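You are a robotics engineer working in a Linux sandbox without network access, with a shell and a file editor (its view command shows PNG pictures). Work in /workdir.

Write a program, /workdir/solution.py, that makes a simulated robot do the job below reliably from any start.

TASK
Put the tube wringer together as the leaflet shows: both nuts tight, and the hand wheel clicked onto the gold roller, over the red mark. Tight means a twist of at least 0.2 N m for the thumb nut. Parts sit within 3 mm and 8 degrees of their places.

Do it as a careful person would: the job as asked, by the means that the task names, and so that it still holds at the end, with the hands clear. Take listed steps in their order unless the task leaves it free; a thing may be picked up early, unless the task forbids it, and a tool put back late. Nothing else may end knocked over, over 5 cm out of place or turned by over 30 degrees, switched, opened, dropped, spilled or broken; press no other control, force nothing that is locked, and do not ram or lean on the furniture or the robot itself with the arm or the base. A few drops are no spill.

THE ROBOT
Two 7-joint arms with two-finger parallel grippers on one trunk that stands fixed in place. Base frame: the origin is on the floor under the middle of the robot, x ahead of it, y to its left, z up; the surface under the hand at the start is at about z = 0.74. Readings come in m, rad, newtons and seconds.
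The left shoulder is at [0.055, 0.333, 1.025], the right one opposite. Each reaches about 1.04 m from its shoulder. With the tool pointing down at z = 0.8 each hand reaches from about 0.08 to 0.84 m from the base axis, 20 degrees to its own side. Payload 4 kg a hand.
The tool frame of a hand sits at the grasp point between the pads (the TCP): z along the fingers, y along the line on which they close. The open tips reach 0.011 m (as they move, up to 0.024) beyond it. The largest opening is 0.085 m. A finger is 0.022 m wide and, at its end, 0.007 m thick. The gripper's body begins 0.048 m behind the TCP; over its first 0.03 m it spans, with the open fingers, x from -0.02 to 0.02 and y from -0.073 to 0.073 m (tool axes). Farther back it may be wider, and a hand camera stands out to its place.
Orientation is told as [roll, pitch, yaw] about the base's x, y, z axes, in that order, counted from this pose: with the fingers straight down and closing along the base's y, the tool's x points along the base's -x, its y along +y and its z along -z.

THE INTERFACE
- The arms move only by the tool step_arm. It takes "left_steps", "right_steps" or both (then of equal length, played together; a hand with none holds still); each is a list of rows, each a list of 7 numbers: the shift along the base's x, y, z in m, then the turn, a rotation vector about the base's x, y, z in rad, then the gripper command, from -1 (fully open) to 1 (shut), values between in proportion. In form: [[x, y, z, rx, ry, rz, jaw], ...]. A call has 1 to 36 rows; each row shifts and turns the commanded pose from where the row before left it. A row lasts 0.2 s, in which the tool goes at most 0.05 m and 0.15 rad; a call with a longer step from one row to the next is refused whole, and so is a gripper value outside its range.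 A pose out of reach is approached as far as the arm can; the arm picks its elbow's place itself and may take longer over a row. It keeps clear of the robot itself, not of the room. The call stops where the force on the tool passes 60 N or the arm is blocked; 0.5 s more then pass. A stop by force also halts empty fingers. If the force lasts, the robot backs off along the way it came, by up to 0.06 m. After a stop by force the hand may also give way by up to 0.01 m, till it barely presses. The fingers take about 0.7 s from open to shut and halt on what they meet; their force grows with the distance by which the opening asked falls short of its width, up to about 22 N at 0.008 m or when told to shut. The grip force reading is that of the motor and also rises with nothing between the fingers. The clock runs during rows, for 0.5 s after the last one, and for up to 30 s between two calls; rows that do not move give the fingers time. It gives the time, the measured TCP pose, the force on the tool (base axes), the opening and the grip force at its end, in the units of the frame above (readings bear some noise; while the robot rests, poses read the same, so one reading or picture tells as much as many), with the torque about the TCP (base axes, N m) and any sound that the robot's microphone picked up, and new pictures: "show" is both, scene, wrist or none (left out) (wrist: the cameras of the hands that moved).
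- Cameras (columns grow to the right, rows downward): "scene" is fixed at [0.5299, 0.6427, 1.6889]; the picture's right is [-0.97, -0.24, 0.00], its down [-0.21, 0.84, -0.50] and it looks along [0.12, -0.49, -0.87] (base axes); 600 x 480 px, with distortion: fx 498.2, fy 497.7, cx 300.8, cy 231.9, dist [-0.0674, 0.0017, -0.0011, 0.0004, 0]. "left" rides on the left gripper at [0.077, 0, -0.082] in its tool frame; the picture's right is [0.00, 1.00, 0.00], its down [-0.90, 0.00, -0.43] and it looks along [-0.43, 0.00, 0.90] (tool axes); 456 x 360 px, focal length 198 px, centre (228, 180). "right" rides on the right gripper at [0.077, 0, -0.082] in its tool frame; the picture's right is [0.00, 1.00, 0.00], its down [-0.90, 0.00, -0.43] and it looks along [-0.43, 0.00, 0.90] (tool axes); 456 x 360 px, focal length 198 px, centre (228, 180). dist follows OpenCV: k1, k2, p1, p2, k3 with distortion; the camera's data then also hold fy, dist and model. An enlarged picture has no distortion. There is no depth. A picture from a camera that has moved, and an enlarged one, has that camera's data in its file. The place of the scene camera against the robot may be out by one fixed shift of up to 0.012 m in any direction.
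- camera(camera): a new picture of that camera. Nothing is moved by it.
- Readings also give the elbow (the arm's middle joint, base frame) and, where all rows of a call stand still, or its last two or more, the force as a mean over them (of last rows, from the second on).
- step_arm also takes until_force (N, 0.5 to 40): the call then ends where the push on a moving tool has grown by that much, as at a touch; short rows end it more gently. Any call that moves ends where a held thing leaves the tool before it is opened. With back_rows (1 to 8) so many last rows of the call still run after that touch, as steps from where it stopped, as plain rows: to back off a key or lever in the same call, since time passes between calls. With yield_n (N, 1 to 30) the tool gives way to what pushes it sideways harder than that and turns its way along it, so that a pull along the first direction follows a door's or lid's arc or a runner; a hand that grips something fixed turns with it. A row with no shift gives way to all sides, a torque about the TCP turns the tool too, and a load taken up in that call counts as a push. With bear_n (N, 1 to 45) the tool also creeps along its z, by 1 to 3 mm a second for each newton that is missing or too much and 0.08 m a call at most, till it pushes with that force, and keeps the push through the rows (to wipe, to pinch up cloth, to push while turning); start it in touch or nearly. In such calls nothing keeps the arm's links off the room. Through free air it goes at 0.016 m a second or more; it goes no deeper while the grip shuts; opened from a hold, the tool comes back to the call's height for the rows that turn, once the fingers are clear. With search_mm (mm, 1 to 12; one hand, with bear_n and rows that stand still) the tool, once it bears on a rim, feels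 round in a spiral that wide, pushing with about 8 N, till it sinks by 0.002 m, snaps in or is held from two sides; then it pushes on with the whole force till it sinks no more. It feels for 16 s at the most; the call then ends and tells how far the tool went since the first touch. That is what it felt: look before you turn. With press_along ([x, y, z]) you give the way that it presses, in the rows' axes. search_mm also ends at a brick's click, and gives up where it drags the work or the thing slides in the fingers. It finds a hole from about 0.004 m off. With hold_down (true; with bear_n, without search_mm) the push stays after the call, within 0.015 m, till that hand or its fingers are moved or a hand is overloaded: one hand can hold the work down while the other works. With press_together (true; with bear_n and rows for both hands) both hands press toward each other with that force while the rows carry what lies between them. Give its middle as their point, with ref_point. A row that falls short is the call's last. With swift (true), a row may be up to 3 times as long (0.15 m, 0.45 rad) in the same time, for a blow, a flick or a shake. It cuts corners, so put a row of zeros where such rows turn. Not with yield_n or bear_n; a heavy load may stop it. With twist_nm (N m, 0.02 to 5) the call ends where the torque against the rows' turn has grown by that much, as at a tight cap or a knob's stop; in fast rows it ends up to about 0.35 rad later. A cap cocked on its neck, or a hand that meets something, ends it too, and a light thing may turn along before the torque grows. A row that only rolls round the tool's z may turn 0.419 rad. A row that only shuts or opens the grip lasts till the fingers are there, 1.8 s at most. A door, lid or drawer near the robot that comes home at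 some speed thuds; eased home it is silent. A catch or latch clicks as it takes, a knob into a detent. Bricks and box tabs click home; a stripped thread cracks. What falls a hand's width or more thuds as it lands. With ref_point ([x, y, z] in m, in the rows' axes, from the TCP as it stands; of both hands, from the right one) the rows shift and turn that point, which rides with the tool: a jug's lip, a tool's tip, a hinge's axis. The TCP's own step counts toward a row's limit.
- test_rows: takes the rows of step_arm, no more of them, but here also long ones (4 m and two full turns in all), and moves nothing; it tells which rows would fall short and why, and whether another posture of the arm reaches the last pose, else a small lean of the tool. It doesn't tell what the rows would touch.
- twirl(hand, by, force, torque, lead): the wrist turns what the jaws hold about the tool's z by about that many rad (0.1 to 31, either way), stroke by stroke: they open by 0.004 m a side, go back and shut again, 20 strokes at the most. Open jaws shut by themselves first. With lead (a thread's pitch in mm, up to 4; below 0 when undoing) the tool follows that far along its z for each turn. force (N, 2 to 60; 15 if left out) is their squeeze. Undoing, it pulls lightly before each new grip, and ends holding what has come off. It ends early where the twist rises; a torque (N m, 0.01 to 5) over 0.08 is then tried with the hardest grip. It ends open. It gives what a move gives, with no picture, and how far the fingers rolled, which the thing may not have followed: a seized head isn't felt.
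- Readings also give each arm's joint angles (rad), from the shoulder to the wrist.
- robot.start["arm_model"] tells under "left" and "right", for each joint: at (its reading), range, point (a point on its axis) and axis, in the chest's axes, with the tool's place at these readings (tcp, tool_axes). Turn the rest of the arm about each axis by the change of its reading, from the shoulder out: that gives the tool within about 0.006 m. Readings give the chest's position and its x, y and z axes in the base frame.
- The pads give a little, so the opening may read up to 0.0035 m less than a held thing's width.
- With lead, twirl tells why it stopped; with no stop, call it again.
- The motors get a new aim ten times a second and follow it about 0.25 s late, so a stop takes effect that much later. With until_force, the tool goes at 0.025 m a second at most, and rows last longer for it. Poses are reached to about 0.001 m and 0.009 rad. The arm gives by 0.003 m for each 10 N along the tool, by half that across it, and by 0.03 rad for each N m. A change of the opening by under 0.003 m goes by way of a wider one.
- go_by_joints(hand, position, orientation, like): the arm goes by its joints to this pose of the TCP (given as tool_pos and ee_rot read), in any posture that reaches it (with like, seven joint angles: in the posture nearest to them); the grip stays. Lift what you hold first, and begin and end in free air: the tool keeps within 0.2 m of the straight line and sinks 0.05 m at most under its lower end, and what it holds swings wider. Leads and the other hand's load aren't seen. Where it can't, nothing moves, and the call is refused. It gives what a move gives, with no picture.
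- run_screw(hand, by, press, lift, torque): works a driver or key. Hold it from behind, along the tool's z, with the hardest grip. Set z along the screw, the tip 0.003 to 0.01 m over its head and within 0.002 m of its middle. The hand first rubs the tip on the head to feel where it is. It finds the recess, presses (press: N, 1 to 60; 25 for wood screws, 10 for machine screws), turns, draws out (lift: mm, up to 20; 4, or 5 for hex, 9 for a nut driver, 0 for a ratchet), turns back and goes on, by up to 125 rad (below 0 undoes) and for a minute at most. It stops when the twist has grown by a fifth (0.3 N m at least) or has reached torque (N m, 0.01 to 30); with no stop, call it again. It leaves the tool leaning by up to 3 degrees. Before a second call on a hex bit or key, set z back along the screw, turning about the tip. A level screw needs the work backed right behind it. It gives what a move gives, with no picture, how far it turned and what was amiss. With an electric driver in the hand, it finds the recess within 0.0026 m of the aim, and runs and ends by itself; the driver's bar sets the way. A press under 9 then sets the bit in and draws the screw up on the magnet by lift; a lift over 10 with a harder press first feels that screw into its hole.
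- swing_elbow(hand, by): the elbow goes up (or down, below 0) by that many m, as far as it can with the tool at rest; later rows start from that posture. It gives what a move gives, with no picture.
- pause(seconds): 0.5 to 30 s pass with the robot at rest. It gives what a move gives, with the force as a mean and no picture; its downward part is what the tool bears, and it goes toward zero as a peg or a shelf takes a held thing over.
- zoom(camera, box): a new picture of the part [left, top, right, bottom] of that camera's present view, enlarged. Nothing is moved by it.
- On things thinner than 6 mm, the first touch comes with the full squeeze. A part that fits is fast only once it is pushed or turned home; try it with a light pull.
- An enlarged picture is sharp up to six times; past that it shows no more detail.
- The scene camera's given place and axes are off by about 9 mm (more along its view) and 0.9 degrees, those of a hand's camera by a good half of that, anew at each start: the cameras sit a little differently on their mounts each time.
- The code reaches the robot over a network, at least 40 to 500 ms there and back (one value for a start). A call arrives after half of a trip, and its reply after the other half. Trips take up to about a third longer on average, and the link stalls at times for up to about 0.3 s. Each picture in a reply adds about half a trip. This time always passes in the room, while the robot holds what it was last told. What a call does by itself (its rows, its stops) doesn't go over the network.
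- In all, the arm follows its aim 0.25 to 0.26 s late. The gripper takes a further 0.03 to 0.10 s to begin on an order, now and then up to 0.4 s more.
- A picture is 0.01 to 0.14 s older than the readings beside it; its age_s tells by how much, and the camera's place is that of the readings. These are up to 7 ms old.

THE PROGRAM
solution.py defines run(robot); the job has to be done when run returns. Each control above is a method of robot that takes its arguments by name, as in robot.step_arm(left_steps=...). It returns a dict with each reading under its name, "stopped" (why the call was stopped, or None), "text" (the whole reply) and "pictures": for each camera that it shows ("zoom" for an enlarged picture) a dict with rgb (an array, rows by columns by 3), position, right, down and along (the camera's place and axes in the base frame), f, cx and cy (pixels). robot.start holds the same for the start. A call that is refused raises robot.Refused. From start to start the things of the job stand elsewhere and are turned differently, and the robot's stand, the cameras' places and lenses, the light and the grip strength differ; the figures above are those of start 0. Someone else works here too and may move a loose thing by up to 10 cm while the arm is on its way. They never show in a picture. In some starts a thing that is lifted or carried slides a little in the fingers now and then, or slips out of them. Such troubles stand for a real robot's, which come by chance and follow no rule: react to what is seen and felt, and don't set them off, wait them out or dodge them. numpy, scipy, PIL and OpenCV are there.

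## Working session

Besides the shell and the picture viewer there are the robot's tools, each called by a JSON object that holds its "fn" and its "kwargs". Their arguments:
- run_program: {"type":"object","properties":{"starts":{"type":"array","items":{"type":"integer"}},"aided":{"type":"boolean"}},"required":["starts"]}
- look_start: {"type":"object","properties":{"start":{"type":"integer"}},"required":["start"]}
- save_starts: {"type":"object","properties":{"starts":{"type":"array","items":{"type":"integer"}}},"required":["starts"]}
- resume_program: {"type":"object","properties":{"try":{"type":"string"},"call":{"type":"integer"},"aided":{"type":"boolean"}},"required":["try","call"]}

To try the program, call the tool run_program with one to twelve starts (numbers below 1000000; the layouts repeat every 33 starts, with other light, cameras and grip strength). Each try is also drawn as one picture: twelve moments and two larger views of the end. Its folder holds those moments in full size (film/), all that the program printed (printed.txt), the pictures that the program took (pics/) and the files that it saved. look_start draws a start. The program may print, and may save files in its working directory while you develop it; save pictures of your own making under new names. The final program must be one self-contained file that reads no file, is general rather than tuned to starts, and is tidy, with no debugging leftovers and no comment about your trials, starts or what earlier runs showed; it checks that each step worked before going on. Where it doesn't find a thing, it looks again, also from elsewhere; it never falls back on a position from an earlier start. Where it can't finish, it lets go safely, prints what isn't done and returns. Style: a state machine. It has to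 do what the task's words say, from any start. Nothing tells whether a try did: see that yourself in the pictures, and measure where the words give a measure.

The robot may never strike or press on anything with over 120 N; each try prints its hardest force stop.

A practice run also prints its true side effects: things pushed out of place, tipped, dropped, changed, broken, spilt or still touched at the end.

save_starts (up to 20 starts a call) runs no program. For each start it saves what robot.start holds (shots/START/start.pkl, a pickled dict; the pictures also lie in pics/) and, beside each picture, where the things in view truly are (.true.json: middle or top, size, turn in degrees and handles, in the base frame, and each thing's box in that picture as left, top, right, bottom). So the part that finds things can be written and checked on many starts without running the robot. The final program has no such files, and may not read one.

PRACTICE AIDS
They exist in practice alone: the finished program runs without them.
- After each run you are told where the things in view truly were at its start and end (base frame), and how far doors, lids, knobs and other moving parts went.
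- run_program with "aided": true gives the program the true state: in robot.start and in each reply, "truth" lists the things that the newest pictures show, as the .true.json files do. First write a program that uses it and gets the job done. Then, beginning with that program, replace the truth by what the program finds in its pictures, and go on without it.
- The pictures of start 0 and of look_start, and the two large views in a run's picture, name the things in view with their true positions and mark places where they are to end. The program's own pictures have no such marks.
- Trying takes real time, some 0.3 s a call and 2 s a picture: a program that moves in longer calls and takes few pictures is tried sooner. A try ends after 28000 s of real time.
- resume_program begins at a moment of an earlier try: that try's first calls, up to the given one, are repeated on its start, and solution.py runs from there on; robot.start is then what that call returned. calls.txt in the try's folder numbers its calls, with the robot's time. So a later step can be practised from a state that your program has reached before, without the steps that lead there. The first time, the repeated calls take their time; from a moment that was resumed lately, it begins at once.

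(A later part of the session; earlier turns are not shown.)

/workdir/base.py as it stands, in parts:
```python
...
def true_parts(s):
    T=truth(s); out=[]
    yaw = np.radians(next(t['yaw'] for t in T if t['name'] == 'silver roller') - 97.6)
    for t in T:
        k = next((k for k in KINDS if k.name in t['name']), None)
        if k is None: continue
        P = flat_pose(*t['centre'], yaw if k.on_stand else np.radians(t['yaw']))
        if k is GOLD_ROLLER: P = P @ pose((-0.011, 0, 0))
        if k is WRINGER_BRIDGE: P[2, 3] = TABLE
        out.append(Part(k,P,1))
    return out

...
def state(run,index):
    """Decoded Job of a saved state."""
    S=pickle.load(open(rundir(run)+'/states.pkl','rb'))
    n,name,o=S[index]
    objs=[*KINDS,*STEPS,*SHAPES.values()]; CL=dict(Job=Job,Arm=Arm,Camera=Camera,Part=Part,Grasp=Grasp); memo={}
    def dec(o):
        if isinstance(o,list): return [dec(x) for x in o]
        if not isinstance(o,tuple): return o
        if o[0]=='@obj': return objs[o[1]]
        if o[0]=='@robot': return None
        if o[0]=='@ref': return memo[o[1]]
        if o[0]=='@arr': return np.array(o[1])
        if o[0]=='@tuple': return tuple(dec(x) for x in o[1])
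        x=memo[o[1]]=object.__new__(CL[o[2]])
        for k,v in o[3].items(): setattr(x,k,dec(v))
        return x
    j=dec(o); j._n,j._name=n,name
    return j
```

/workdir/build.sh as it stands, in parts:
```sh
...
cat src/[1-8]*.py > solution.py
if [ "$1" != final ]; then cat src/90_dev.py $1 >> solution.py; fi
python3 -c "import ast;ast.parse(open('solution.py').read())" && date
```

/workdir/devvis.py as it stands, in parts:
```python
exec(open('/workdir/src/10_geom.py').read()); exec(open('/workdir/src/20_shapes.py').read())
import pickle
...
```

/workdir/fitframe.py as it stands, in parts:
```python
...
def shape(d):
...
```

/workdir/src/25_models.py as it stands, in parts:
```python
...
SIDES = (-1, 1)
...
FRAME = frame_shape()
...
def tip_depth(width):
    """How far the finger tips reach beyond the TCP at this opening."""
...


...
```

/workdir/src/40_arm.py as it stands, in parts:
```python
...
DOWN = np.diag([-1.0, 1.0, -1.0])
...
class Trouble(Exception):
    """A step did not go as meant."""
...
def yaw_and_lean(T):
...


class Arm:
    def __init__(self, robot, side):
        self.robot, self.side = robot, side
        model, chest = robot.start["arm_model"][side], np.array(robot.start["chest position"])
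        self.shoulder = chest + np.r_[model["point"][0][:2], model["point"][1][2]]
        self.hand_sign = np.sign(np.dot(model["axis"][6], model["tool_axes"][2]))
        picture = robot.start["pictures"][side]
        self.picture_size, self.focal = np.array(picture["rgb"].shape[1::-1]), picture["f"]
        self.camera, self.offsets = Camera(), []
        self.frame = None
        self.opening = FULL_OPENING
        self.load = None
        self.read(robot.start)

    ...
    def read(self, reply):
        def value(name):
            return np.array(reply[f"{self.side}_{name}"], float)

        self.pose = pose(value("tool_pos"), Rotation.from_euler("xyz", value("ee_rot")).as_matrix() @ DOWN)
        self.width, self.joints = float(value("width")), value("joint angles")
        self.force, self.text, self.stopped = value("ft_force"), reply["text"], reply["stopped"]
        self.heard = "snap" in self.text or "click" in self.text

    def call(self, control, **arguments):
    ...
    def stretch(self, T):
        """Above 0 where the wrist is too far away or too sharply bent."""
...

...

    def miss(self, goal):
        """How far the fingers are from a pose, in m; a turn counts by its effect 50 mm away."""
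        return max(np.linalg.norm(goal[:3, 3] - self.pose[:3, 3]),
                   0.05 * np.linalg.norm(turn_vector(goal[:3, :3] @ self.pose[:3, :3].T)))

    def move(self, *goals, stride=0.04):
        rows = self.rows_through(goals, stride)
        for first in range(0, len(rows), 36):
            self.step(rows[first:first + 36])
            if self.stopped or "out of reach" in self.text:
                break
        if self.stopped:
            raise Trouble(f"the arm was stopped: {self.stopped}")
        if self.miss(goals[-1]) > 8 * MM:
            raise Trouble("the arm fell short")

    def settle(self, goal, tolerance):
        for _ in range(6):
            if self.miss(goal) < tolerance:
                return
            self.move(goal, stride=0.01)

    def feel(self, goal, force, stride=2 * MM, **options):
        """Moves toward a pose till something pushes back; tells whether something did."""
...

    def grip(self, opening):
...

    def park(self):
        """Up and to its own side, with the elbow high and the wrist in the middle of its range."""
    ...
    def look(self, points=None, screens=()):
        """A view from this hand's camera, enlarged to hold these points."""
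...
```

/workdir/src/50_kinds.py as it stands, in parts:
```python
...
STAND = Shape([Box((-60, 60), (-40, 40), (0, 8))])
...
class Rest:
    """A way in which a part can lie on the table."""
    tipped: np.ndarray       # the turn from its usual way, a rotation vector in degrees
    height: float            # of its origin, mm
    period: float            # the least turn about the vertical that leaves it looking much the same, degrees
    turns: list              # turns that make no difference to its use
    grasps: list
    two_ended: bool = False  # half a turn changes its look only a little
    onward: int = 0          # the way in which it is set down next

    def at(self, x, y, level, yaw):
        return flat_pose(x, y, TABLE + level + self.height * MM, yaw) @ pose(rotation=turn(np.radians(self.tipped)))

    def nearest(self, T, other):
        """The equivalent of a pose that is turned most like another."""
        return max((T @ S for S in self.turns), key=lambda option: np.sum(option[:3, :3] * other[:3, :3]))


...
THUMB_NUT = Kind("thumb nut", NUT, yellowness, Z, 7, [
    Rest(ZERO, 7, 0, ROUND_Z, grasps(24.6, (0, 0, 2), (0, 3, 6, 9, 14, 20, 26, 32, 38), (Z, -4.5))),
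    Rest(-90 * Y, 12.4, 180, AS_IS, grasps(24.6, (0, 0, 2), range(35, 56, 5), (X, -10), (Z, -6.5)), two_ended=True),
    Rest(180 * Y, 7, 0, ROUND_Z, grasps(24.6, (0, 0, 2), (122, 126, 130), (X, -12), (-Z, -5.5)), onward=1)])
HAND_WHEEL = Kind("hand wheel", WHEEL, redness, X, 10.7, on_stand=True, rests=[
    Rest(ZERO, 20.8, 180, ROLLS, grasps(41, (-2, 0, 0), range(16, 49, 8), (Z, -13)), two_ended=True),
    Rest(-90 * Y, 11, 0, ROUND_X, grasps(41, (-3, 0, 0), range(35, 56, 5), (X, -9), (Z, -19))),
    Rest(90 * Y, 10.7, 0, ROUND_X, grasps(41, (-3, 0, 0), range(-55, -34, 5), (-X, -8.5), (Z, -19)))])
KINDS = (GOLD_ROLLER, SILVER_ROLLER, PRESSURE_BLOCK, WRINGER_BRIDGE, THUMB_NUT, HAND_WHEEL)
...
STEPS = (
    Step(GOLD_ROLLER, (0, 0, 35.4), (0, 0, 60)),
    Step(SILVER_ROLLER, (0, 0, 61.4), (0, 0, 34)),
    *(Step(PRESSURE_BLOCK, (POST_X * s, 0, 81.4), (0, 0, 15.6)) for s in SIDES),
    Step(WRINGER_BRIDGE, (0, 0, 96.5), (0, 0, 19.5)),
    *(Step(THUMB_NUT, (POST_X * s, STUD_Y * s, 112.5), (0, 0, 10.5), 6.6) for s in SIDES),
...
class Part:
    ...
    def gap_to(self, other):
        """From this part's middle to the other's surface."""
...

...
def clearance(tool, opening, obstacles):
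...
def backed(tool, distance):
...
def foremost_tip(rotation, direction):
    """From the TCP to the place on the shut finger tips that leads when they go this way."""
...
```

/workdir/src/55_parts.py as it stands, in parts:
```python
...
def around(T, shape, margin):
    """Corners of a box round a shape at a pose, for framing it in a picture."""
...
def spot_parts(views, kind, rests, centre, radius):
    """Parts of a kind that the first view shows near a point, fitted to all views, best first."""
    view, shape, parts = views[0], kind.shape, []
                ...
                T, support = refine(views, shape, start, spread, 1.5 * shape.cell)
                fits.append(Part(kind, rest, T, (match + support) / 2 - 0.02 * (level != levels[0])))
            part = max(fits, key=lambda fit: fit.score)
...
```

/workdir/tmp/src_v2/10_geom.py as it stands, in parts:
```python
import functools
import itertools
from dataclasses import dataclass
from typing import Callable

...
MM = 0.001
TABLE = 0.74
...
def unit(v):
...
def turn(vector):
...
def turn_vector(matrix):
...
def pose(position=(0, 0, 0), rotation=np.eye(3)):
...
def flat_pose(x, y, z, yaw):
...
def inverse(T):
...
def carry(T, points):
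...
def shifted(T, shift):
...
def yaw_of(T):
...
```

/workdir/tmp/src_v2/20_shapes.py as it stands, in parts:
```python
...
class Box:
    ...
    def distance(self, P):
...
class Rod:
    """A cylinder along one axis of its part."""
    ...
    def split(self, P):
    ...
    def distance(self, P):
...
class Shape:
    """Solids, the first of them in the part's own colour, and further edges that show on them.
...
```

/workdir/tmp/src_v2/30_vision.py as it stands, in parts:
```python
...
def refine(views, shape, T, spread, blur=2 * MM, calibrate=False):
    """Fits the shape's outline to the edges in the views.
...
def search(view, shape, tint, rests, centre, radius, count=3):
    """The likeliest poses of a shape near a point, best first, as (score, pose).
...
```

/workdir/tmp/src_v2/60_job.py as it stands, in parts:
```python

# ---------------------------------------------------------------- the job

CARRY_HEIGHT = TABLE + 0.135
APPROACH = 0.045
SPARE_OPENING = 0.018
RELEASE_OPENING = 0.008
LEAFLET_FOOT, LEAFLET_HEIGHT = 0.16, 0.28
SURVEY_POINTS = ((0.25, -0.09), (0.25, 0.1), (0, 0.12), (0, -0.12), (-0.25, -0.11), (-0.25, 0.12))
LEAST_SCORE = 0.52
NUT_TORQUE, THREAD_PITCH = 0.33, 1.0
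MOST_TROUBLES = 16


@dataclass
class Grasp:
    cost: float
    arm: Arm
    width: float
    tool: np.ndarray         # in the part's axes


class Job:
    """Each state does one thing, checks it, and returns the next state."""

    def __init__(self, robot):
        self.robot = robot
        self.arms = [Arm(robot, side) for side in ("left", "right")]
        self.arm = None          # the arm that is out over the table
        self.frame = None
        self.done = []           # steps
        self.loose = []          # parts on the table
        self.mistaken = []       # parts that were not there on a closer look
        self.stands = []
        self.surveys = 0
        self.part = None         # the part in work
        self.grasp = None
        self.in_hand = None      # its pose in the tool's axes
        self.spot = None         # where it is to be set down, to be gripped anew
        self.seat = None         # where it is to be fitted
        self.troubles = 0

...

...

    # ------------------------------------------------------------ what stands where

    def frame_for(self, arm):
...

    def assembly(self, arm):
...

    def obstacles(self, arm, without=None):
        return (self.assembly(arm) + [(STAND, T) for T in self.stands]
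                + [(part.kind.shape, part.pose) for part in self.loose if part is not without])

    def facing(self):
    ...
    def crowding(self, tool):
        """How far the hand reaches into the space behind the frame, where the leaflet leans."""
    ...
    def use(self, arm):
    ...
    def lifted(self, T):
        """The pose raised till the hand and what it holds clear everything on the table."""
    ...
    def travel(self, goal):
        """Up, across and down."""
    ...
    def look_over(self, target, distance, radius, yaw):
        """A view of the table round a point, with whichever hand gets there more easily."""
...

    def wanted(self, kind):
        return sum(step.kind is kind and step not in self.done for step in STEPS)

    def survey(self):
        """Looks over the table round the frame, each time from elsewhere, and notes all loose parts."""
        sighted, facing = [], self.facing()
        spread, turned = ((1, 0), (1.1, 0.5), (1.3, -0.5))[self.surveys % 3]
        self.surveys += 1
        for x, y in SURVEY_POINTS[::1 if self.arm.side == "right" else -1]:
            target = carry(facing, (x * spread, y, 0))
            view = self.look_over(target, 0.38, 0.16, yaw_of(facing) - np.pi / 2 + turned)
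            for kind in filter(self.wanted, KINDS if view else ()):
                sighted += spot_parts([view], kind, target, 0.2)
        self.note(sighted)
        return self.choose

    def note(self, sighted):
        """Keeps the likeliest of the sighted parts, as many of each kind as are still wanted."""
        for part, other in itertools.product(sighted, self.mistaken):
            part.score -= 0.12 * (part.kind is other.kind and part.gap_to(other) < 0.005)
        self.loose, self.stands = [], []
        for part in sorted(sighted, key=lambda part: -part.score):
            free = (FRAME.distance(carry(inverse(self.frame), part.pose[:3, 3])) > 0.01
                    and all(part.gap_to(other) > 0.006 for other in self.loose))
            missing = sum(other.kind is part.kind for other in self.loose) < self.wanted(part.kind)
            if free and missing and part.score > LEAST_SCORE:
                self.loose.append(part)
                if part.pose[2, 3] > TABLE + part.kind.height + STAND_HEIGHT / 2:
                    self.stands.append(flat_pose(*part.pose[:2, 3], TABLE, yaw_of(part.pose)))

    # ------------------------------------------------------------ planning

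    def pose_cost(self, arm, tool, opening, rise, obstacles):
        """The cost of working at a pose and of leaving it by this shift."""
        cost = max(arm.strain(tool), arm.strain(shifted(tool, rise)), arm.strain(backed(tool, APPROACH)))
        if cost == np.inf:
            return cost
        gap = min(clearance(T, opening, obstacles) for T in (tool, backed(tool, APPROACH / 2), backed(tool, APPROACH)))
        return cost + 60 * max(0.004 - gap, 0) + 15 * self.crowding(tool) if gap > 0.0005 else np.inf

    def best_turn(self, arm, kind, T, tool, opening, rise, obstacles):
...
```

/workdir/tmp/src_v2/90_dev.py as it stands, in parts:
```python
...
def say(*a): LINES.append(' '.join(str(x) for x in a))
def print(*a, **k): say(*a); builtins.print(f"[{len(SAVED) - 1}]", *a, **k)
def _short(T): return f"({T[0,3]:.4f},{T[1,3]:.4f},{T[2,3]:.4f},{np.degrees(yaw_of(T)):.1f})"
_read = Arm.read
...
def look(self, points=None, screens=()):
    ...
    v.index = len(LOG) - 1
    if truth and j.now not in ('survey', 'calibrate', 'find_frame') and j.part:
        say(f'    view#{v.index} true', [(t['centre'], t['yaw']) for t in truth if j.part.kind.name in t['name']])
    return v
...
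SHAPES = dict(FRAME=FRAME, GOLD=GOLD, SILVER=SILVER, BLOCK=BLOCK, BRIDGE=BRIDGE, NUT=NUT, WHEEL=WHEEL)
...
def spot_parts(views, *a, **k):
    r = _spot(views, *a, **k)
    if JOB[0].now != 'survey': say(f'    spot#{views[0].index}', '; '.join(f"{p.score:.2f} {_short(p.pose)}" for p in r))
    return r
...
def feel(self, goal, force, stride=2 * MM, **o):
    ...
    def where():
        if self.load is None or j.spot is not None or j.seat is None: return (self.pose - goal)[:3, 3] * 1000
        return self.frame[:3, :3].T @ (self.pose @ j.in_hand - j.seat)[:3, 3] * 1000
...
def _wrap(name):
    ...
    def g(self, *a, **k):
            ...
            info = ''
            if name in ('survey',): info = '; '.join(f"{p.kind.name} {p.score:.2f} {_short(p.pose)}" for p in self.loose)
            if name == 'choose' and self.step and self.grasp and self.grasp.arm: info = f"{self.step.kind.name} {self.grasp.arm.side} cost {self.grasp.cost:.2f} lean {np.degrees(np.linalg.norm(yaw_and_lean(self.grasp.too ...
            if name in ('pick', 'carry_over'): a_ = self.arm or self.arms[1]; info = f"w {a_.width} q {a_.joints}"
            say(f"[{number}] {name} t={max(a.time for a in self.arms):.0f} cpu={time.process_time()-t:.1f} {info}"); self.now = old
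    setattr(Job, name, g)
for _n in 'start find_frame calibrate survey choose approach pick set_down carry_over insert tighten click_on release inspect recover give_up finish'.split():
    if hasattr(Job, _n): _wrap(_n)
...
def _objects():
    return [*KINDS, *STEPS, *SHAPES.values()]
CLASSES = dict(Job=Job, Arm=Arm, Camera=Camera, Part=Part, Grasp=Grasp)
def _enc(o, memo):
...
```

View /workdir/tmp/a.png

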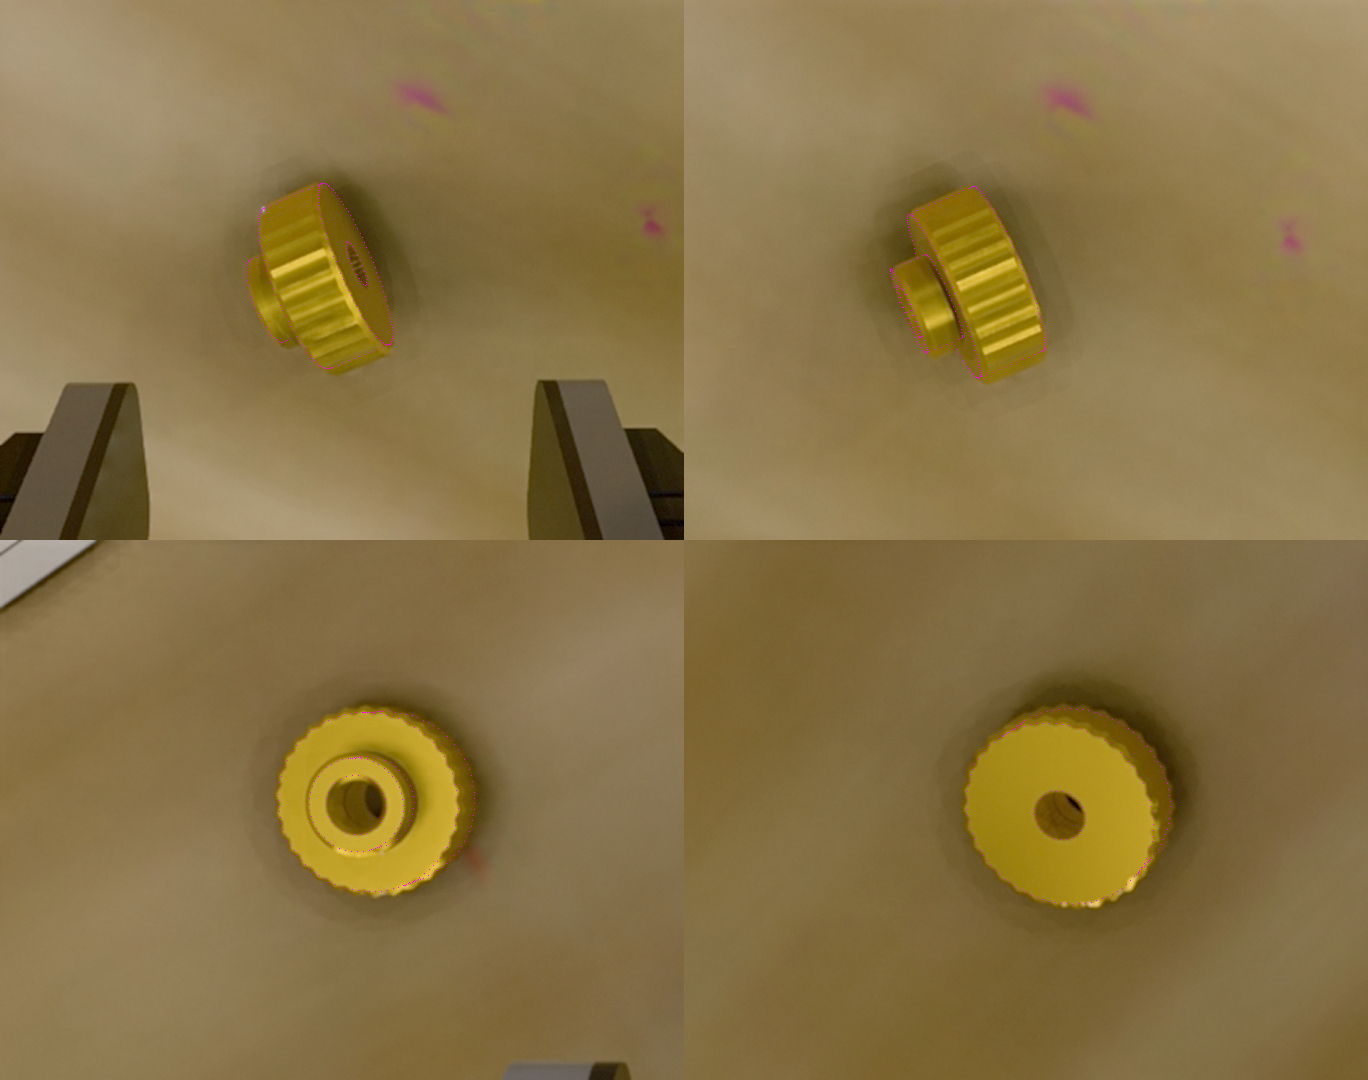

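```bash
cd /workdir && python3 - <<'E'
p='src/25_models.py'; s=open(p).read()
a=s.index('NUT = '); b=s.index('WHEEL = ')
s=s[:a]+'''NUT = Shape([Rod(Z, (-2.2, 7), 12.25), Rod(Z, (-7, -2.2), 6.3)], circles=[((0, 0, 7), Z, 3.25), ((0, 0, -7), Z, 3.9)],
            cell=1.0)
'''+s[b:]
open(p,'w').write(s)
p='src/50_kinds.py'; s=open(p).read()
s=s.replace('''    onward: int = 0          # the way in which it is set down next
''','''    onward: int = 0          # the way in which it is set down next
    credit: float = 0        # added to its score where it shows all the edges of another way, and more
''')
s=s.replace("(X, -12), (-Z, -5.5)), onward=1)])","(X, -12), (-Z, -5.5)),\n         onward=1, credit=0.1)])")
open(p,'w').write(s)
p='src/55_parts.py'; s=open(p).read()
s=s.replace("(match + support) / 2 - 0.02 * (level != levels[0])))","(match + support) / 2 + rest.credit - 0.02 * (level != levels[0])))")
open(p,'w').write(s)

p='src/60_job.py'; s=open(p).read()
head=s[:s.index('    # ------------------------------------------------------------ what stands where')]
mid=s[s.index('    # ------------------------------------------------------------ what stands where'):s.index('    def wanted(self, kind):')]
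head='''

# ---------------------------------------------------------------- the job

CARRY_HEIGHT = TABLE + 0.135
APPROACH = 0.045
SPARE_OPENING = 0.018
RELEASE_OPENING = 0.008
LEAFLET_FOOT, LEAFLET_HEIGHT = 0.16, 0.28
SURVEY_POINTS = ((0.25, -0.09), (0.25, 0.1), (0, 0.12), (0, -0.12), (-0.25, -0.11), (-0.25, 0.12))
LEAST_SCORE = 0.52
NUT_TORQUE, THREAD_PITCH = 0.28, 1.0
MOST_STATES = 90             # spent on one step of the leaflet


@dataclass
class Move:
    """How a part gets to its place, or to a spot on the table."""
    cost: float = np.inf
    arm: Arm = None
    width: float = 0
    tool: np.ndarray = None      # in the part's axes
    start: np.ndarray = None     # the part's pose at either end, of all that are equivalent
    goal: np.ndarray = None
    spot: Part = None


def cheapest(moves):
    return min(moves, key=lambda move: move.cost, default=Move())


class Job:
    """Each state does one thing, checks it, and returns the next state."""

    def __init__(self, robot):
        self.robot = robot
        self.arms = [Arm(robot, side) for side in ("left", "right")]
        self.arm = None          # the arm that is out over the table
        self.frame = None
        self.done = []           # steps
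        self.loose = []          # parts on the table
        self.stands = []
        self.mistaken = []       # parts that were not there on a closer look
        self.upset = []          # kinds of part that may have fallen over
        self.failed = []         # (arm, pose) where the hand had no luck
        self.surveys = 0
        self.states = 0
        self.part = None         # the part in work
        self.move = Move()
        self.in_hand = None      # its pose in the tool's axes
        self.aim = None          # the pose at which the hand is about to work

    def run(self):
        state = self.start
        while self.states < MOST_STATES and self.step:
            self.states += 1
            try:
                state = state()
            except Trouble as trouble:
                print(f"Trouble: {trouble}")
                state = self.recover
        self.finish()

    @property
    def step(self):
        return next((step for step in STEPS if step not in self.done), None)

'''
mid=mid.replace('''    def obstacles(self, arm, without=None):
        return (self.assembly(arm) + [(STAND, T) for T in self.stands]
                + [(part.kind.shape, part.pose) for part in self.loose if part is not without])
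''','''    def obstacles(self, arm):
        return (self.assembly(arm) + [(STAND, T) for T in self.stands]
                + [(part.kind.shape, part.pose) for part in self.loose if part is not self.part])
''')
tail='''    def wanted(self, kind):
        return sum(step.kind is kind and step not in self.done for step in STEPS)

    def rests(self, kind):
        return kind.rests if kind in self.upset else kind.rests[:1]

    def survey(self):
        """Looks over the table round the frame, each time from elsewhere, and notes all loose parts."""
        sighted, facing = [], self.facing()
        spread, turned = ((1, 0), (1.1, 0.5), (1.3, -0.5))[self.surveys % 3]
        self.surveys += 1
        for x, y in SURVEY_POINTS[::1 if self.arm.side == "right" else -1]:
            target = carry(facing, (x * spread, y, 0))
            view = self.look_over(target, 0.38, 0.16, yaw_of(facing) - np.pi / 2 + turned)
            for kind in filter(self.wanted, KINDS if view else ()):
                sighted += spot_parts([view], kind, self.rests(kind), target, 0.2)
        self.note(sighted)
        return self.choose

    def note(self, sighted):
        """Keeps the likeliest of the sighted parts, as many of each kind as are still wanted."""
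        for part, other in itertools.product(sighted, self.mistaken):
            part.score -= 0.12 * (part.kind is other.kind and part.gap_to(other) < 0.005)
        self.loose = []
        for part in sorted(sighted, key=lambda part: -part.score):
            free = (FRAME.distance(carry(inverse(self.frame), part.pose[:3, 3])) > 0.004
                    and all(part.gap_to(other) > 0.006 for other in self.loose))
            missing = sum(other.kind is part.kind for other in self.loose) < self.wanted(part.kind)
            if free and missing and part.score > LEAST_SCORE:
                self.loose.append(part)
        self.stands = self.stands or [flat_pose(*part.pose[:2, 3], TABLE, yaw_of(part.pose))
                                      for part in self.loose if part.kind.on_stand]

    # ------------------------------------------------------------ planning

    def pose_cost(self, arm, tool, opening, rise, obstacles):
        """The cost of working at a pose and of leaving it by this shift."""
        cost = max(arm.strain(tool), arm.strain(shifted(tool, rise)), arm.strain(backed(tool, APPROACH)))
        if cost == np.inf:
            return cost
        gap = min(clearance(backed(tool, back), opening, obstacles) for back in (0, APPROACH / 2, APPROACH))
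        if gap < 0.0003:
            return np.inf
        failures = sum(other is arm and distance_between(tool, T) < 0.02 for other, T in self.failed)
        return cost + 60 * max(0.004 - gap, 0) + 15 * self.crowding(tool) + failures

    def best_turn(self, arm, part, tool, opening, rise):
        """Of the part's equivalent poses, the cheapest one to hold with this grasp, as (cost, pose)."""
        best, obstacles = (np.inf, None), self.obstacles(arm)
        options = [(arm.strain(part.pose @ S @ tool), part.pose @ S) for S in part.rest.turns]
        for strain, option in sorted(options, key=lambda entry: entry[0]):
            if strain >= best[0]:
                break
            cost = self.pose_cost(arm, option @ tool, opening, rise, obstacles)
            if cost < best[0]:
                best = (cost, option)
        return best

    def plan_pick(self, arm, part, width, tool):
        return self.best_turn(arm, part, tool, width + SPARE_OPENING, 0.02 * Z)

    def plan_place(self, arm, spot, width, tool):
        if spot:
            return self.best_turn(arm, spot, tool, width + RELEASE_OPENING, 0.02 * Z)
        frame, step = self.frame_for(arm), self.step
        return self.best_turn(arm, Part(step.kind, step.kind.rests[0], frame @ step.seat), tool,
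                              width + RELEASE_OPENING, frame[:3, :3] @ step.travel * MM + 0.006 * Z)

    def plan(self, part, spot=None):
        """The best move with which one arm takes the part to its place, or to a spot on the table."""
        best = Move()
        for arm, (width, tool) in itertools.product(self.arms, part.rest.grasps):
            lean = 0 if part.fallen else np.linalg.norm(yaw_and_lean(tool)[1])
            cost = 0.2 * (arm is not self.arm) + 0.3 * (arm.frame is None) + 5 * width
            if part.kind is THUMB_NUT and spot is None:
                cost += 10 * lean if lean < 0.17 else np.inf
            if cost + 2 * lean < best.cost:
                place_cost, goal = self.plan_place(arm, spot, width, tool)
                if cost + place_cost + lean < best.cost:
                    pick_cost, start = self.plan_pick(arm, part, width, tool)
                    best = cheapest([best, Move(cost + place_cost + pick_cost, arm, width, tool, start, goal, spot)])
        return best

    def free_spots(self, part, rest):
        """Clear places on the table near the frame; for each, the part lying there at several yaws."""
        others, places = self.obstacles(self.arm), []
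        for x, y in itertools.product(np.arange(-0.2, 0.21, 0.05), (-0.15, -0.11, 0, 0.1)):
            point = carry(self.facing(), (x, y, 0.01))
            gap = min(shape.distance(carry(inverse(T), point)) for shape, T in others) - part.kind.shape.reach
            ease = min(arm.stretch(pose(point + 0.06 * Z, DOWN)) for arm in self.arms)
            if gap > 0.025 and ease < -0.02:
                places.append((np.linalg.norm(point - part.pose[:3, 3]) - 3 * min(gap, 0.06), point))
        yaws = yaw_of(self.frame) + np.arange(8 if part.fallen and rest.period else 1) * np.pi / 4
        return [[Part(part.kind, rest, rest.at(*point[:2], 0, yaw)) for yaw in yaws]
                for _, point in sorted(places, key=lambda place: place[0])]

    def onward_cost(self, spot):
        if not spot.fallen:
            return self.plan(spot).cost
        return min(self.plan_pick(arm, spot, *grasp)[0] for arm in self.arms for grasp in spot.rest.grasps)

    def plan_relay(self, part, limit):
        """A part that can't go straight to its place is first set down where it can be gripped better."""
        for spots in self.free_spots(part, part.kind.rests[part.rest.onward])[:10]:
            moves = []
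            for spot in spots:
                onward = self.onward_cost(spot)
                moves.append(self.plan(part, spot) if onward < limit - 0.5 else Move())
                moves[-1].cost += onward
            if cheapest(moves).cost < np.inf:
                return cheapest(moves)
        return Move()

    def choose(self):
        """Decides which part is taken for the next step of the leaflet, and how it gets to its place."""
        kind, options = self.step.kind, []
        for self.part in [part for part in self.loose if part.kind is kind]:
            options.append((Move() if self.part.fallen else self.plan(self.part), self.part))
        if not options:
            self.upset.append(kind)
            raise Trouble(f"no {kind.name} was seen")
        for self.move, self.part in sorted(options, key=lambda option: (option[0].cost, option[1].fallen)):
            if self.move.cost > 2.0:
                relay = self.plan_relay(self.part, self.move.cost)
                self.move = relay if relay.arm else self.move
            if self.move.arm:
                self.use(self.move.arm)
                return self.approach
        self.mistaken.append(self.part)
        raise Trouble(f"no way to take the {kind.name} to its place")

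    # ------------------------------------------------------------ picking

    def approach(self):
        """Looks at the part from one side, then from close over it, to make sure where it lies now."""
        arm, part, move = self.arm, self.part, self.move
        kind, views = part.kind, []
        self.aim = move.start @ move.tool
        arm.opening = move.width + SPARE_OPENING
        over = backed(self.aim, APPROACH)
        aside = min((self.lifted(shifted(over, 0.08 * s * over[:3, 1])) for s in SIDES),
                    key=lambda T: arm.strain(T) + 15 * self.crowding(T) + 0.5 * arm.miss(T))
        for T in aside, over:
            self.travel(T)
            views.insert(0, arm.look(around(move.start, kind.shape, 0.018), self.assembly(arm)))
        seen = spot_parts(views, kind, self.rests(kind), move.start[:3, 3], 0.025)
        if not seen or seen[0].score < LEAST_SCORE:
            self.aim = None
            self.mistaken.append(part)
            raise Trouble(f"the {kind.name} is not where it was seen")
        expected = part.rest
        part.rest, part.pose = seen[0].rest, seen[0].rest.nearest(seen[0].pose, move.start)
        tool = part.pose @ move.tool
        off = distance_between(tool, self.aim)
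        blocked = clearance(tool, arm.opening, self.obstacles(arm)) < 0 or arm.stretch(tool) > 0.003
        return self.choose if part.rest is not expected or off > (0.002 if blocked else 0.01) else self.pick

    def pick(self):
        arm, part, move = self.arm, self.part, self.move
        tool = part.pose @ move.tool
        arm.move(backed(tool, APPROACH - 0.005), backed(tool, 0.028), stride=0.015)
        if arm.feel(tool, 8, stride=5 * MM) and arm.miss(tool) > 2.5 * MM or arm.is_pressing():
            raise Trouble(f"the fingers met something on the way to the {part.kind.name}")
        arm.settle(tool, 0.9 * MM)
        arm.grip(0)
        if not -4.5 * MM < arm.width - move.width < 2.5 * MM:
            raise Trouble(f"the fingers missed the {part.kind.name}")
        arm.load = move.width
        self.in_hand = centred(inverse(arm.pose) @ part.pose, move.tool)
        self.loose.remove(part)
        self.aim = None
        arm.move(shifted(arm.pose, 0.02 * Z), stride=0.01)
        return self.set_down if move.spot else self.carry_over

    def check_hold(self):
        """Measures how the part sits in the fingers; it may have slid since it was gripped."""
        arm, kind = self.arm, self.part.kind
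        view = arm.look(around(arm.pose @ self.in_hand, kind.shape, 0.008))
        axes = self.in_hand[:3, :3].T ** 2

        def fit(shift, pitch, blur):
            spread = np.r_[axes @ [shift, 0.3 * MM, shift / 2], axes @ [0.01, pitch, 0.01] * (1 - kind.spin)]
            return refine([view], kind.shape, view.tool @ self.in_hand, spread, blur)

        firm, slid = fit(0.8 * MM, 0.015, 1.5 * MM), fit(4 * MM, 0.15, 4 * MM)
        self.in_hand = inverse(view.tool) @ (slid if slid[1] > firm[1] + 0.08 else firm)[0]

    def holding(self, T):
        """The tool's pose that holds the part at this pose."""
        return T @ inverse(self.in_hand)

    def set_down(self):
        arm, part, move = self.arm, self.part, self.move
        self.aim = self.holding(move.goal)
        self.travel(self.holding(shifted(move.goal, 0.015 * Z)))
        self.check_hold()
        arm.settle(self.holding(shifted(move.goal, 0.012 * Z)), 1.2 * MM)
        arm.feel(self.holding(shifted(move.goal, -0.008 * Z)), 3)
        part.rest, part.pose = move.spot.rest, move.goal
        self.loose.append(part)
        self.let_go()
        return self.choose

    def let_go(self):
        self.arm.grip(self.move.width + RELEASE_OPENING)
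        self.arm.move(backed(self.arm.pose, APPROACH), stride=0.015)
        self.aim = None

    # ------------------------------------------------------------ fitting

    @property
    def seat(self):
        """The part's place, turned as the move has planned it."""
        return self.step.kind.rests[0].nearest(self.arm.frame @ self.step.seat, self.move.goal)

    @property
    def out(self):
        """The direction in which the part would leave its place."""
        return unit(self.arm.frame[:3, :3] @ self.step.travel)

    @property
    def mouth(self):
        return np.linalg.norm(self.step.travel) * MM

    def tool_at(self, distance):
        """The tool's pose that holds the part this far out of its place."""
        return self.holding(shifted(self.seat, self.out * distance))

    def distance_out(self):
        return (self.arm.pose @ self.in_hand - self.seat)[:3, 3] @ self.out

    def is_in(self):
        return self.distance_out() < (self.step.short + 1.8) * MM

    def carry_over(self):
        self.aim = self.tool_at(0)
        self.travel(self.tool_at(self.mouth + 0.008))
        return self.insert

    def insert(self):
        """Brings the part home by touch; where it catches, feels round for the opening."""
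        arm, step = self.arm, self.step
        for attempt in range(4):
            self.check_hold()
            arm.move(self.tool_at(self.mouth + 0.002), stride=0.01)
            arm.settle(self.tool_at(self.mouth + 0.002), 0.7 * MM)
            arm.clicks = 0
            arm.feel(self.tool_at((step.short - 9) * MM), 8)
            if attempt and not self.is_in():
                arm.step([np.zeros(6)] * 3, bear_n=8, search_mm=2 + attempt, press_along=(-self.out).tolist())
            if step.kind is HAND_WHEEL and self.distance_out() < 7 * MM:
                return self.click_on
            if self.is_in():
                return self.tighten if step.kind is THUMB_NUT else self.press_home
            arm.move(shifted(arm.pose, self.out * (self.mouth + 0.008 - self.distance_out())), stride=0.01)
        raise Trouble(f"the {step.kind.name} does not go in")

    def tighten(self):
        """Runs the nut down till the wrist has twice felt the torque, centring the fingers on it as it sinks."""
        arm, felt = self.arm, 0
        arm.load = None
        for call in range(1, 15):
            arm.call("twirl", hand=arm.side, by=9, force=15, torque=NUT_TORQUE - 0.03 * (call > 7), lead=THREAD_PITCH)
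            felt = felt + 1 if "torque asked for" in arm.text else 0
            if felt == 2:
                return self.press_home
            if arm.width < self.move.width - 5 * MM:
                raise Trouble("the thumb nut left the fingers")
            rim = self.seat[:3, 3] + Z * (2.5 + max(self.step.short - 1.45 * THREAD_PITCH * call, 0)) * MM
            bite = (6 - 20 * np.linalg.norm(yaw_and_lean(arm.pose)[1])) * MM
            arm.opening = self.move.width + 0.012
            arm.feel(pose(rim - arm.pose[:3, 2] * (tip_depth(self.move.width) - bite), arm.pose[:3, :3]), 5)
        raise Trouble("the thumb nut does not come tight")

    def click_on(self):
        """Pushes the wheel till it is heard to click, or else holds against a light pull."""
        arm = self.arm
        arm.feel(shifted(arm.pose, -0.018 * self.out), 5 if arm.clicks else 20)
        if arm.clicks or arm.feel(shifted(arm.pose, self.out * (self.mouth + 0.008)), 4, stride=MM) and self.is_in():
            return self.press_home
        raise Trouble("the hand wheel does not click on")

    def press_home(self):
        """Lets the part go and presses on it with the shut fingers, which also tells how deep it sits."""
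        arm, step = self.arm, self.step
        self.let_go()
        arm.grip(0)
        R = arm.pose[:3, :3]
        touch = pose(self.seat[:3, 3] + self.out * step.kind.crown * MM - foremost_tip(R, -self.out), R)
        arm.move(shifted(touch, self.out * 0.016), stride=0.015)
        arm.feel(shifted(touch, -self.out * 0.009), 4)
        proud = (arm.pose - touch)[:3, 3] @ self.out
        arm.move(shifted(arm.pose, self.out * 0.01), backed(shifted(arm.pose, self.out * 0.01), 0.03), stride=0.015)
        if abs(proud) > 2.5 * MM:
            raise Trouble(f"the {step.kind.name} sits {proud / MM:.1f} mm off its place")
        self.done.append(step)
        self.states, self.failed = 0, []
        return self.choose

    # ------------------------------------------------------------ when something goes wrong, and at the end

    def recover(self):
        """Frees the hand, putting down what it holds, and then looks where everything lies."""
        arm = self.arm
        if self.frame is None or arm.frame is None and not any(other.frame is not None for other in self.arms):
            self.frame = None
            return self.start
        if self.aim is not None:
            self.failed.append((arm, self.aim))
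            self.aim = None
        if arm.load is not None:
            return self.put_back
        self.upset.append(self.step.kind)
        arm.grip(max(arm.opening, arm.width + RELEASE_OPENING))
        arm.move(backed(arm.pose, 0.03), stride=0.01)
        arm.park()
        return self.survey

    def put_back(self):
        arm, part, move = self.arm, self.part, self.move
        arm.move(shifted(arm.pose, self.out * 0.005), stride=0.01)
        for spot in itertools.chain(*self.free_spots(part, part.rest)):
            cost, move.goal = self.plan_place(arm, spot, move.width, move.tool)
            if cost < 1.5:
                move.spot = spot
                return self.set_down
        raise Trouble(f"no room to put the {part.kind.name} down")

    def finish(self):
        """Leaves the hands empty and clear, and tells how the job stands."""
        for arm in self.arms:
            try:
                if arm.load is not None:
                    arm.feel(shifted(arm.pose, -Z * (arm.pose[2, 3] - TABLE)), 3)
                    self.let_go()
                arm.park()
            except Trouble as trouble:
                print(f"Trouble: {trouble}")
        left = [step.kind.name for step in STEPS if step not in self.done]
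        print(f"Not fitted: {', '.join(left)}." if left else "The tube wringer is assembled.")


def centred(in_hand, tool):
    """The part's pose in the tool's axes once the pads have squared it and pushed it to their middle."""
    meant = inverse(tool)
    pitch = turn_vector(in_hand[:3, :3] @ meant[:3, :3].T)[1]
    return pose((in_hand[0, 3], meant[1, 3], in_hand[2, 3]), turn(Y * pitch) @ meant[:3, :3])


def run(robot):
    Job(robot).run()
'''
open(p,'w').write(head+mid+tail)

p='src/40_arm.py'; s=open(p).read()
s=s.replace('''        self.load = None
        self.read(robot.start)''','''        self.load = None         # the width of what the fingers hold
        self.clicks = 0
        self.read(robot.start)''')
s=s.replace('''        self.heard = "snap" in self.text or "click" in self.text
''','''        self.clicks += bool(re.search("heard:.*(snap|click)", self.text))
''')
a=s.index('    def miss(self, goal):'); b=s.index('    def move(self')
s=s[:a]+'''    def miss(self, goal):
        return distance_between(self.pose, goal)

    def is_pressing(self):
        return np.linalg.norm(self.force) > 6

'''+s[b:]
open(p,'w').write(s)
p='src/10_geom.py'; s=open(p).read()
s=s.replace('import itertools\n','import itertools\nimport re\n')
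s+='''

def distance_between(A, B):
    """How far two poses are apart, in m; a turn counts by its effect 50 mm away."""
    return max(np.linalg.norm(A[:3, 3] - B[:3, 3]), 0.05 * np.linalg.norm(turn_vector(A[:3, :3] @ B[:3, :3].T)))
'''
open(p,'w').write(s)
E
grep -n "heard" runs/010_start*/dev.txt | sed 's/.*heard: \([a-z, ]*\).*/\1/' | sort | uniq -c
```

```text
      2 snap
      6 snap 
      2 thud 
```

```bash
cd /workdir && python3 - <<'E'
p='src/60_job.py'; s=open(p).read()
s=s.replace('''        if arm.feel(tool, 8, stride=5 * MM) and arm.miss(tool) > 2.5 * MM or arm.is_pressing():
''','''        if (arm.feel(tool, 7, stride=5 * MM) or arm.is_pressing()) and arm.miss(tool) > 3 * MM:
''')
open(p,'w').write(s)
p='src/40_arm.py'; s=open(p).read()
s=s.replace("if self.miss(goal) < tolerance:","if self.miss(goal) < tolerance or self.is_pressing():").replace("np.linalg.norm(self.force) > 6","np.linalg.norm(self.force) > 4")
open(p,'w').write(s)
p='src/90_dev.py'; s=open(p).read()
s=s.replace('''def _short(T): return f"({T[0,3]:.4f},{T[1,3]:.4f},{T[2,3]:.4f},{np.degrees(yaw_of(T)):.1f})"''',
'''def _short(T): return f"({T[0,3]:.4f},{T[1,3]:.4f},{T[2,3]:.4f},{np.degrees(yaw_of(T) if abs(T[2,0]) < 0.7 else np.arctan2(T[1,2], T[0,2])):.1f})"
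def _part(p): return f"{p.kind.name}/{p.kind.rests.index(p.rest)} {p.score:.2f} {_short(p.pose)}"''')
s=s.replace('''f"{p.score:.2f} {_short(p.pose)}" for p in r''','''_part(p).split('/')[1] for p in r[:4]''')
s=s.replace("if self.load is None or j.spot is not None or j.seat is None:","if self.load is None or j.move.spot is not None:")
s=s.replace('''f"{p.kind.name} {p.score:.2f} {_short(p.pose)}" for p in self.loose''','_part(p) for p in self.loose')
a=s.index("            if name == 'choose'"); b=s.index("            if name in ('pick'")
s=s[:a]+'''            if name == 'choose' and self.step and self.move.arm: m = self.move; info = f"{_part(self.part)} {m.arm.side} cost {m.cost:.2f} lean {np.degrees(np.linalg.norm(yaw_and_lean(m.start @ m.tool)[1])):.0f}/{np.degrees(np.linalg.norm(yaw_and_lean(m.goal @ m.tool)[1])):.0f} spot {m.spot and _part(m.spot)}"
'''+s[b:]
s=s.replace("click_on release inspect recover give_up finish","click_on press_home put_back search_frame recover finish")
s=s.replace("return [*KINDS, *STEPS, *SHAPES.values()]","return [*KINDS, *STEPS, *SHAPES.values(), *(r for k in KINDS for r in k.rests)]")
s=s.replace("Grasp=Grasp","Move=Move")
s=s.replace('''    if truth and j.now not in ('survey', 'calibrate', 'find_frame') and j.part:
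        say(f'    view#{v.index} true', [(t['centre'], t['yaw']) for t in truth if j.part.kind.name in t['name']])''',
'''    if truth and j.now not in ('calibrate', 'find_frame') and j.part:
        t = [(t['centre'], t['yaw']) for t in truth if j.step.kind.name in t['name']]
        if t and t != getattr(j, 'last_truth', None): say(f'    view#{v.index} true', t)
        j.last_truth = t''')
open(p,'w').write(s)
p='base.py'; s=open(p).read()
s=s.replace("objs=[*KINDS,*STEPS,*SHAPES.values()]","objs=[*KINDS,*STEPS,*SHAPES.values(),*(r for k in KINDS for r in k.rests)]").replace("Grasp=Grasp","Move=Move").replace("out.append(Part(k,P,1))","out.append(Part(k,k.rests[0],P,1))")
open(p,'w').write(s)
E
cat > src/97_drop.py <<'E'

# dev: drops once per step, at a random row of the carry
RNG = None; DROPPED = set(); DROP_STEPS = range(8)
_step = Arm.step
def step(self, rows, **options):
    global RNG
    j = JOB[0]
    if RNG is None: RNG = np.random.default_rng(int(abs(self.robot.start['left_ft_force'][0] * 1000 + j.arms[0].pose[0, 3] * 1e5 + self.time * 100)))
    k = STEPS.index(j.step) if j.step else -1
    if j.now == 'carry_over' and self.load is not None and k not in DROPPED and k in DROP_STEPS and len(rows) > 3:
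        DROPPED.add(k); at = RNG.integers(0, len(rows) + 1)
        rows = list(rows) + [np.zeros(6)] * 5
        opened = 1 - 2 * (self.load + 0.008) / 0.085
        out = [[*map(float, row), opened if at <= i < at + 3 else 1.0] for i, row in enumerate(rows)][:at + 7][-36:]
        say(f'  DROP at row {at} of {len(rows) - 5}')
        self.call('step_arm', **{f'{self.side}_steps': out})
        self.call('step_arm', **{f'{self.side}_steps': [[0, 0, 0, 0, 0, 0, 1.0]]})
        say('  DROP failed')
        return self.move(j.tool_at(j.mouth + 0.008))
    return _step(self, rows, **options)
Arm.step = step
E
cat > src/98_fast.py <<'E'

# dev: own fast strokes in place of the twirl
def tighten(self):
    arm = self.arm; arm.load = None
    for k in range(12):
        room = 2.9 - arm.hand_sign * arm.joints[6]
        n = int(room / 0.41)
        if n > 0: arm.step([np.r_[-Z * 0.00008, arm.pose[:3, 2] * 0.41]] * n, twist_nm=0.15)
        if arm.stopped and k > 4: break
        arm.grip(0.036)
        n = int((2.9 + arm.hand_sign * arm.joints[6]) / 0.41)
        rim = self.seat[:3, 3] + Z * (2.5 + max(6.6 - 0.85 * k, 0)) * MM
        goal = rim - arm.pose[:3, 2] * (tip_depth(0.025) - 0.005)
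        arm.step([np.r_[(goal - arm.pose[:3, 3]) / n, -arm.pose[:3, 2] * 0.41]] * n)
        arm.grip(0)
    return self.press_home
Job.tighten = tighten; _wrap('tighten')
E
./build.sh
```

```text
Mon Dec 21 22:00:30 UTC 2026
```

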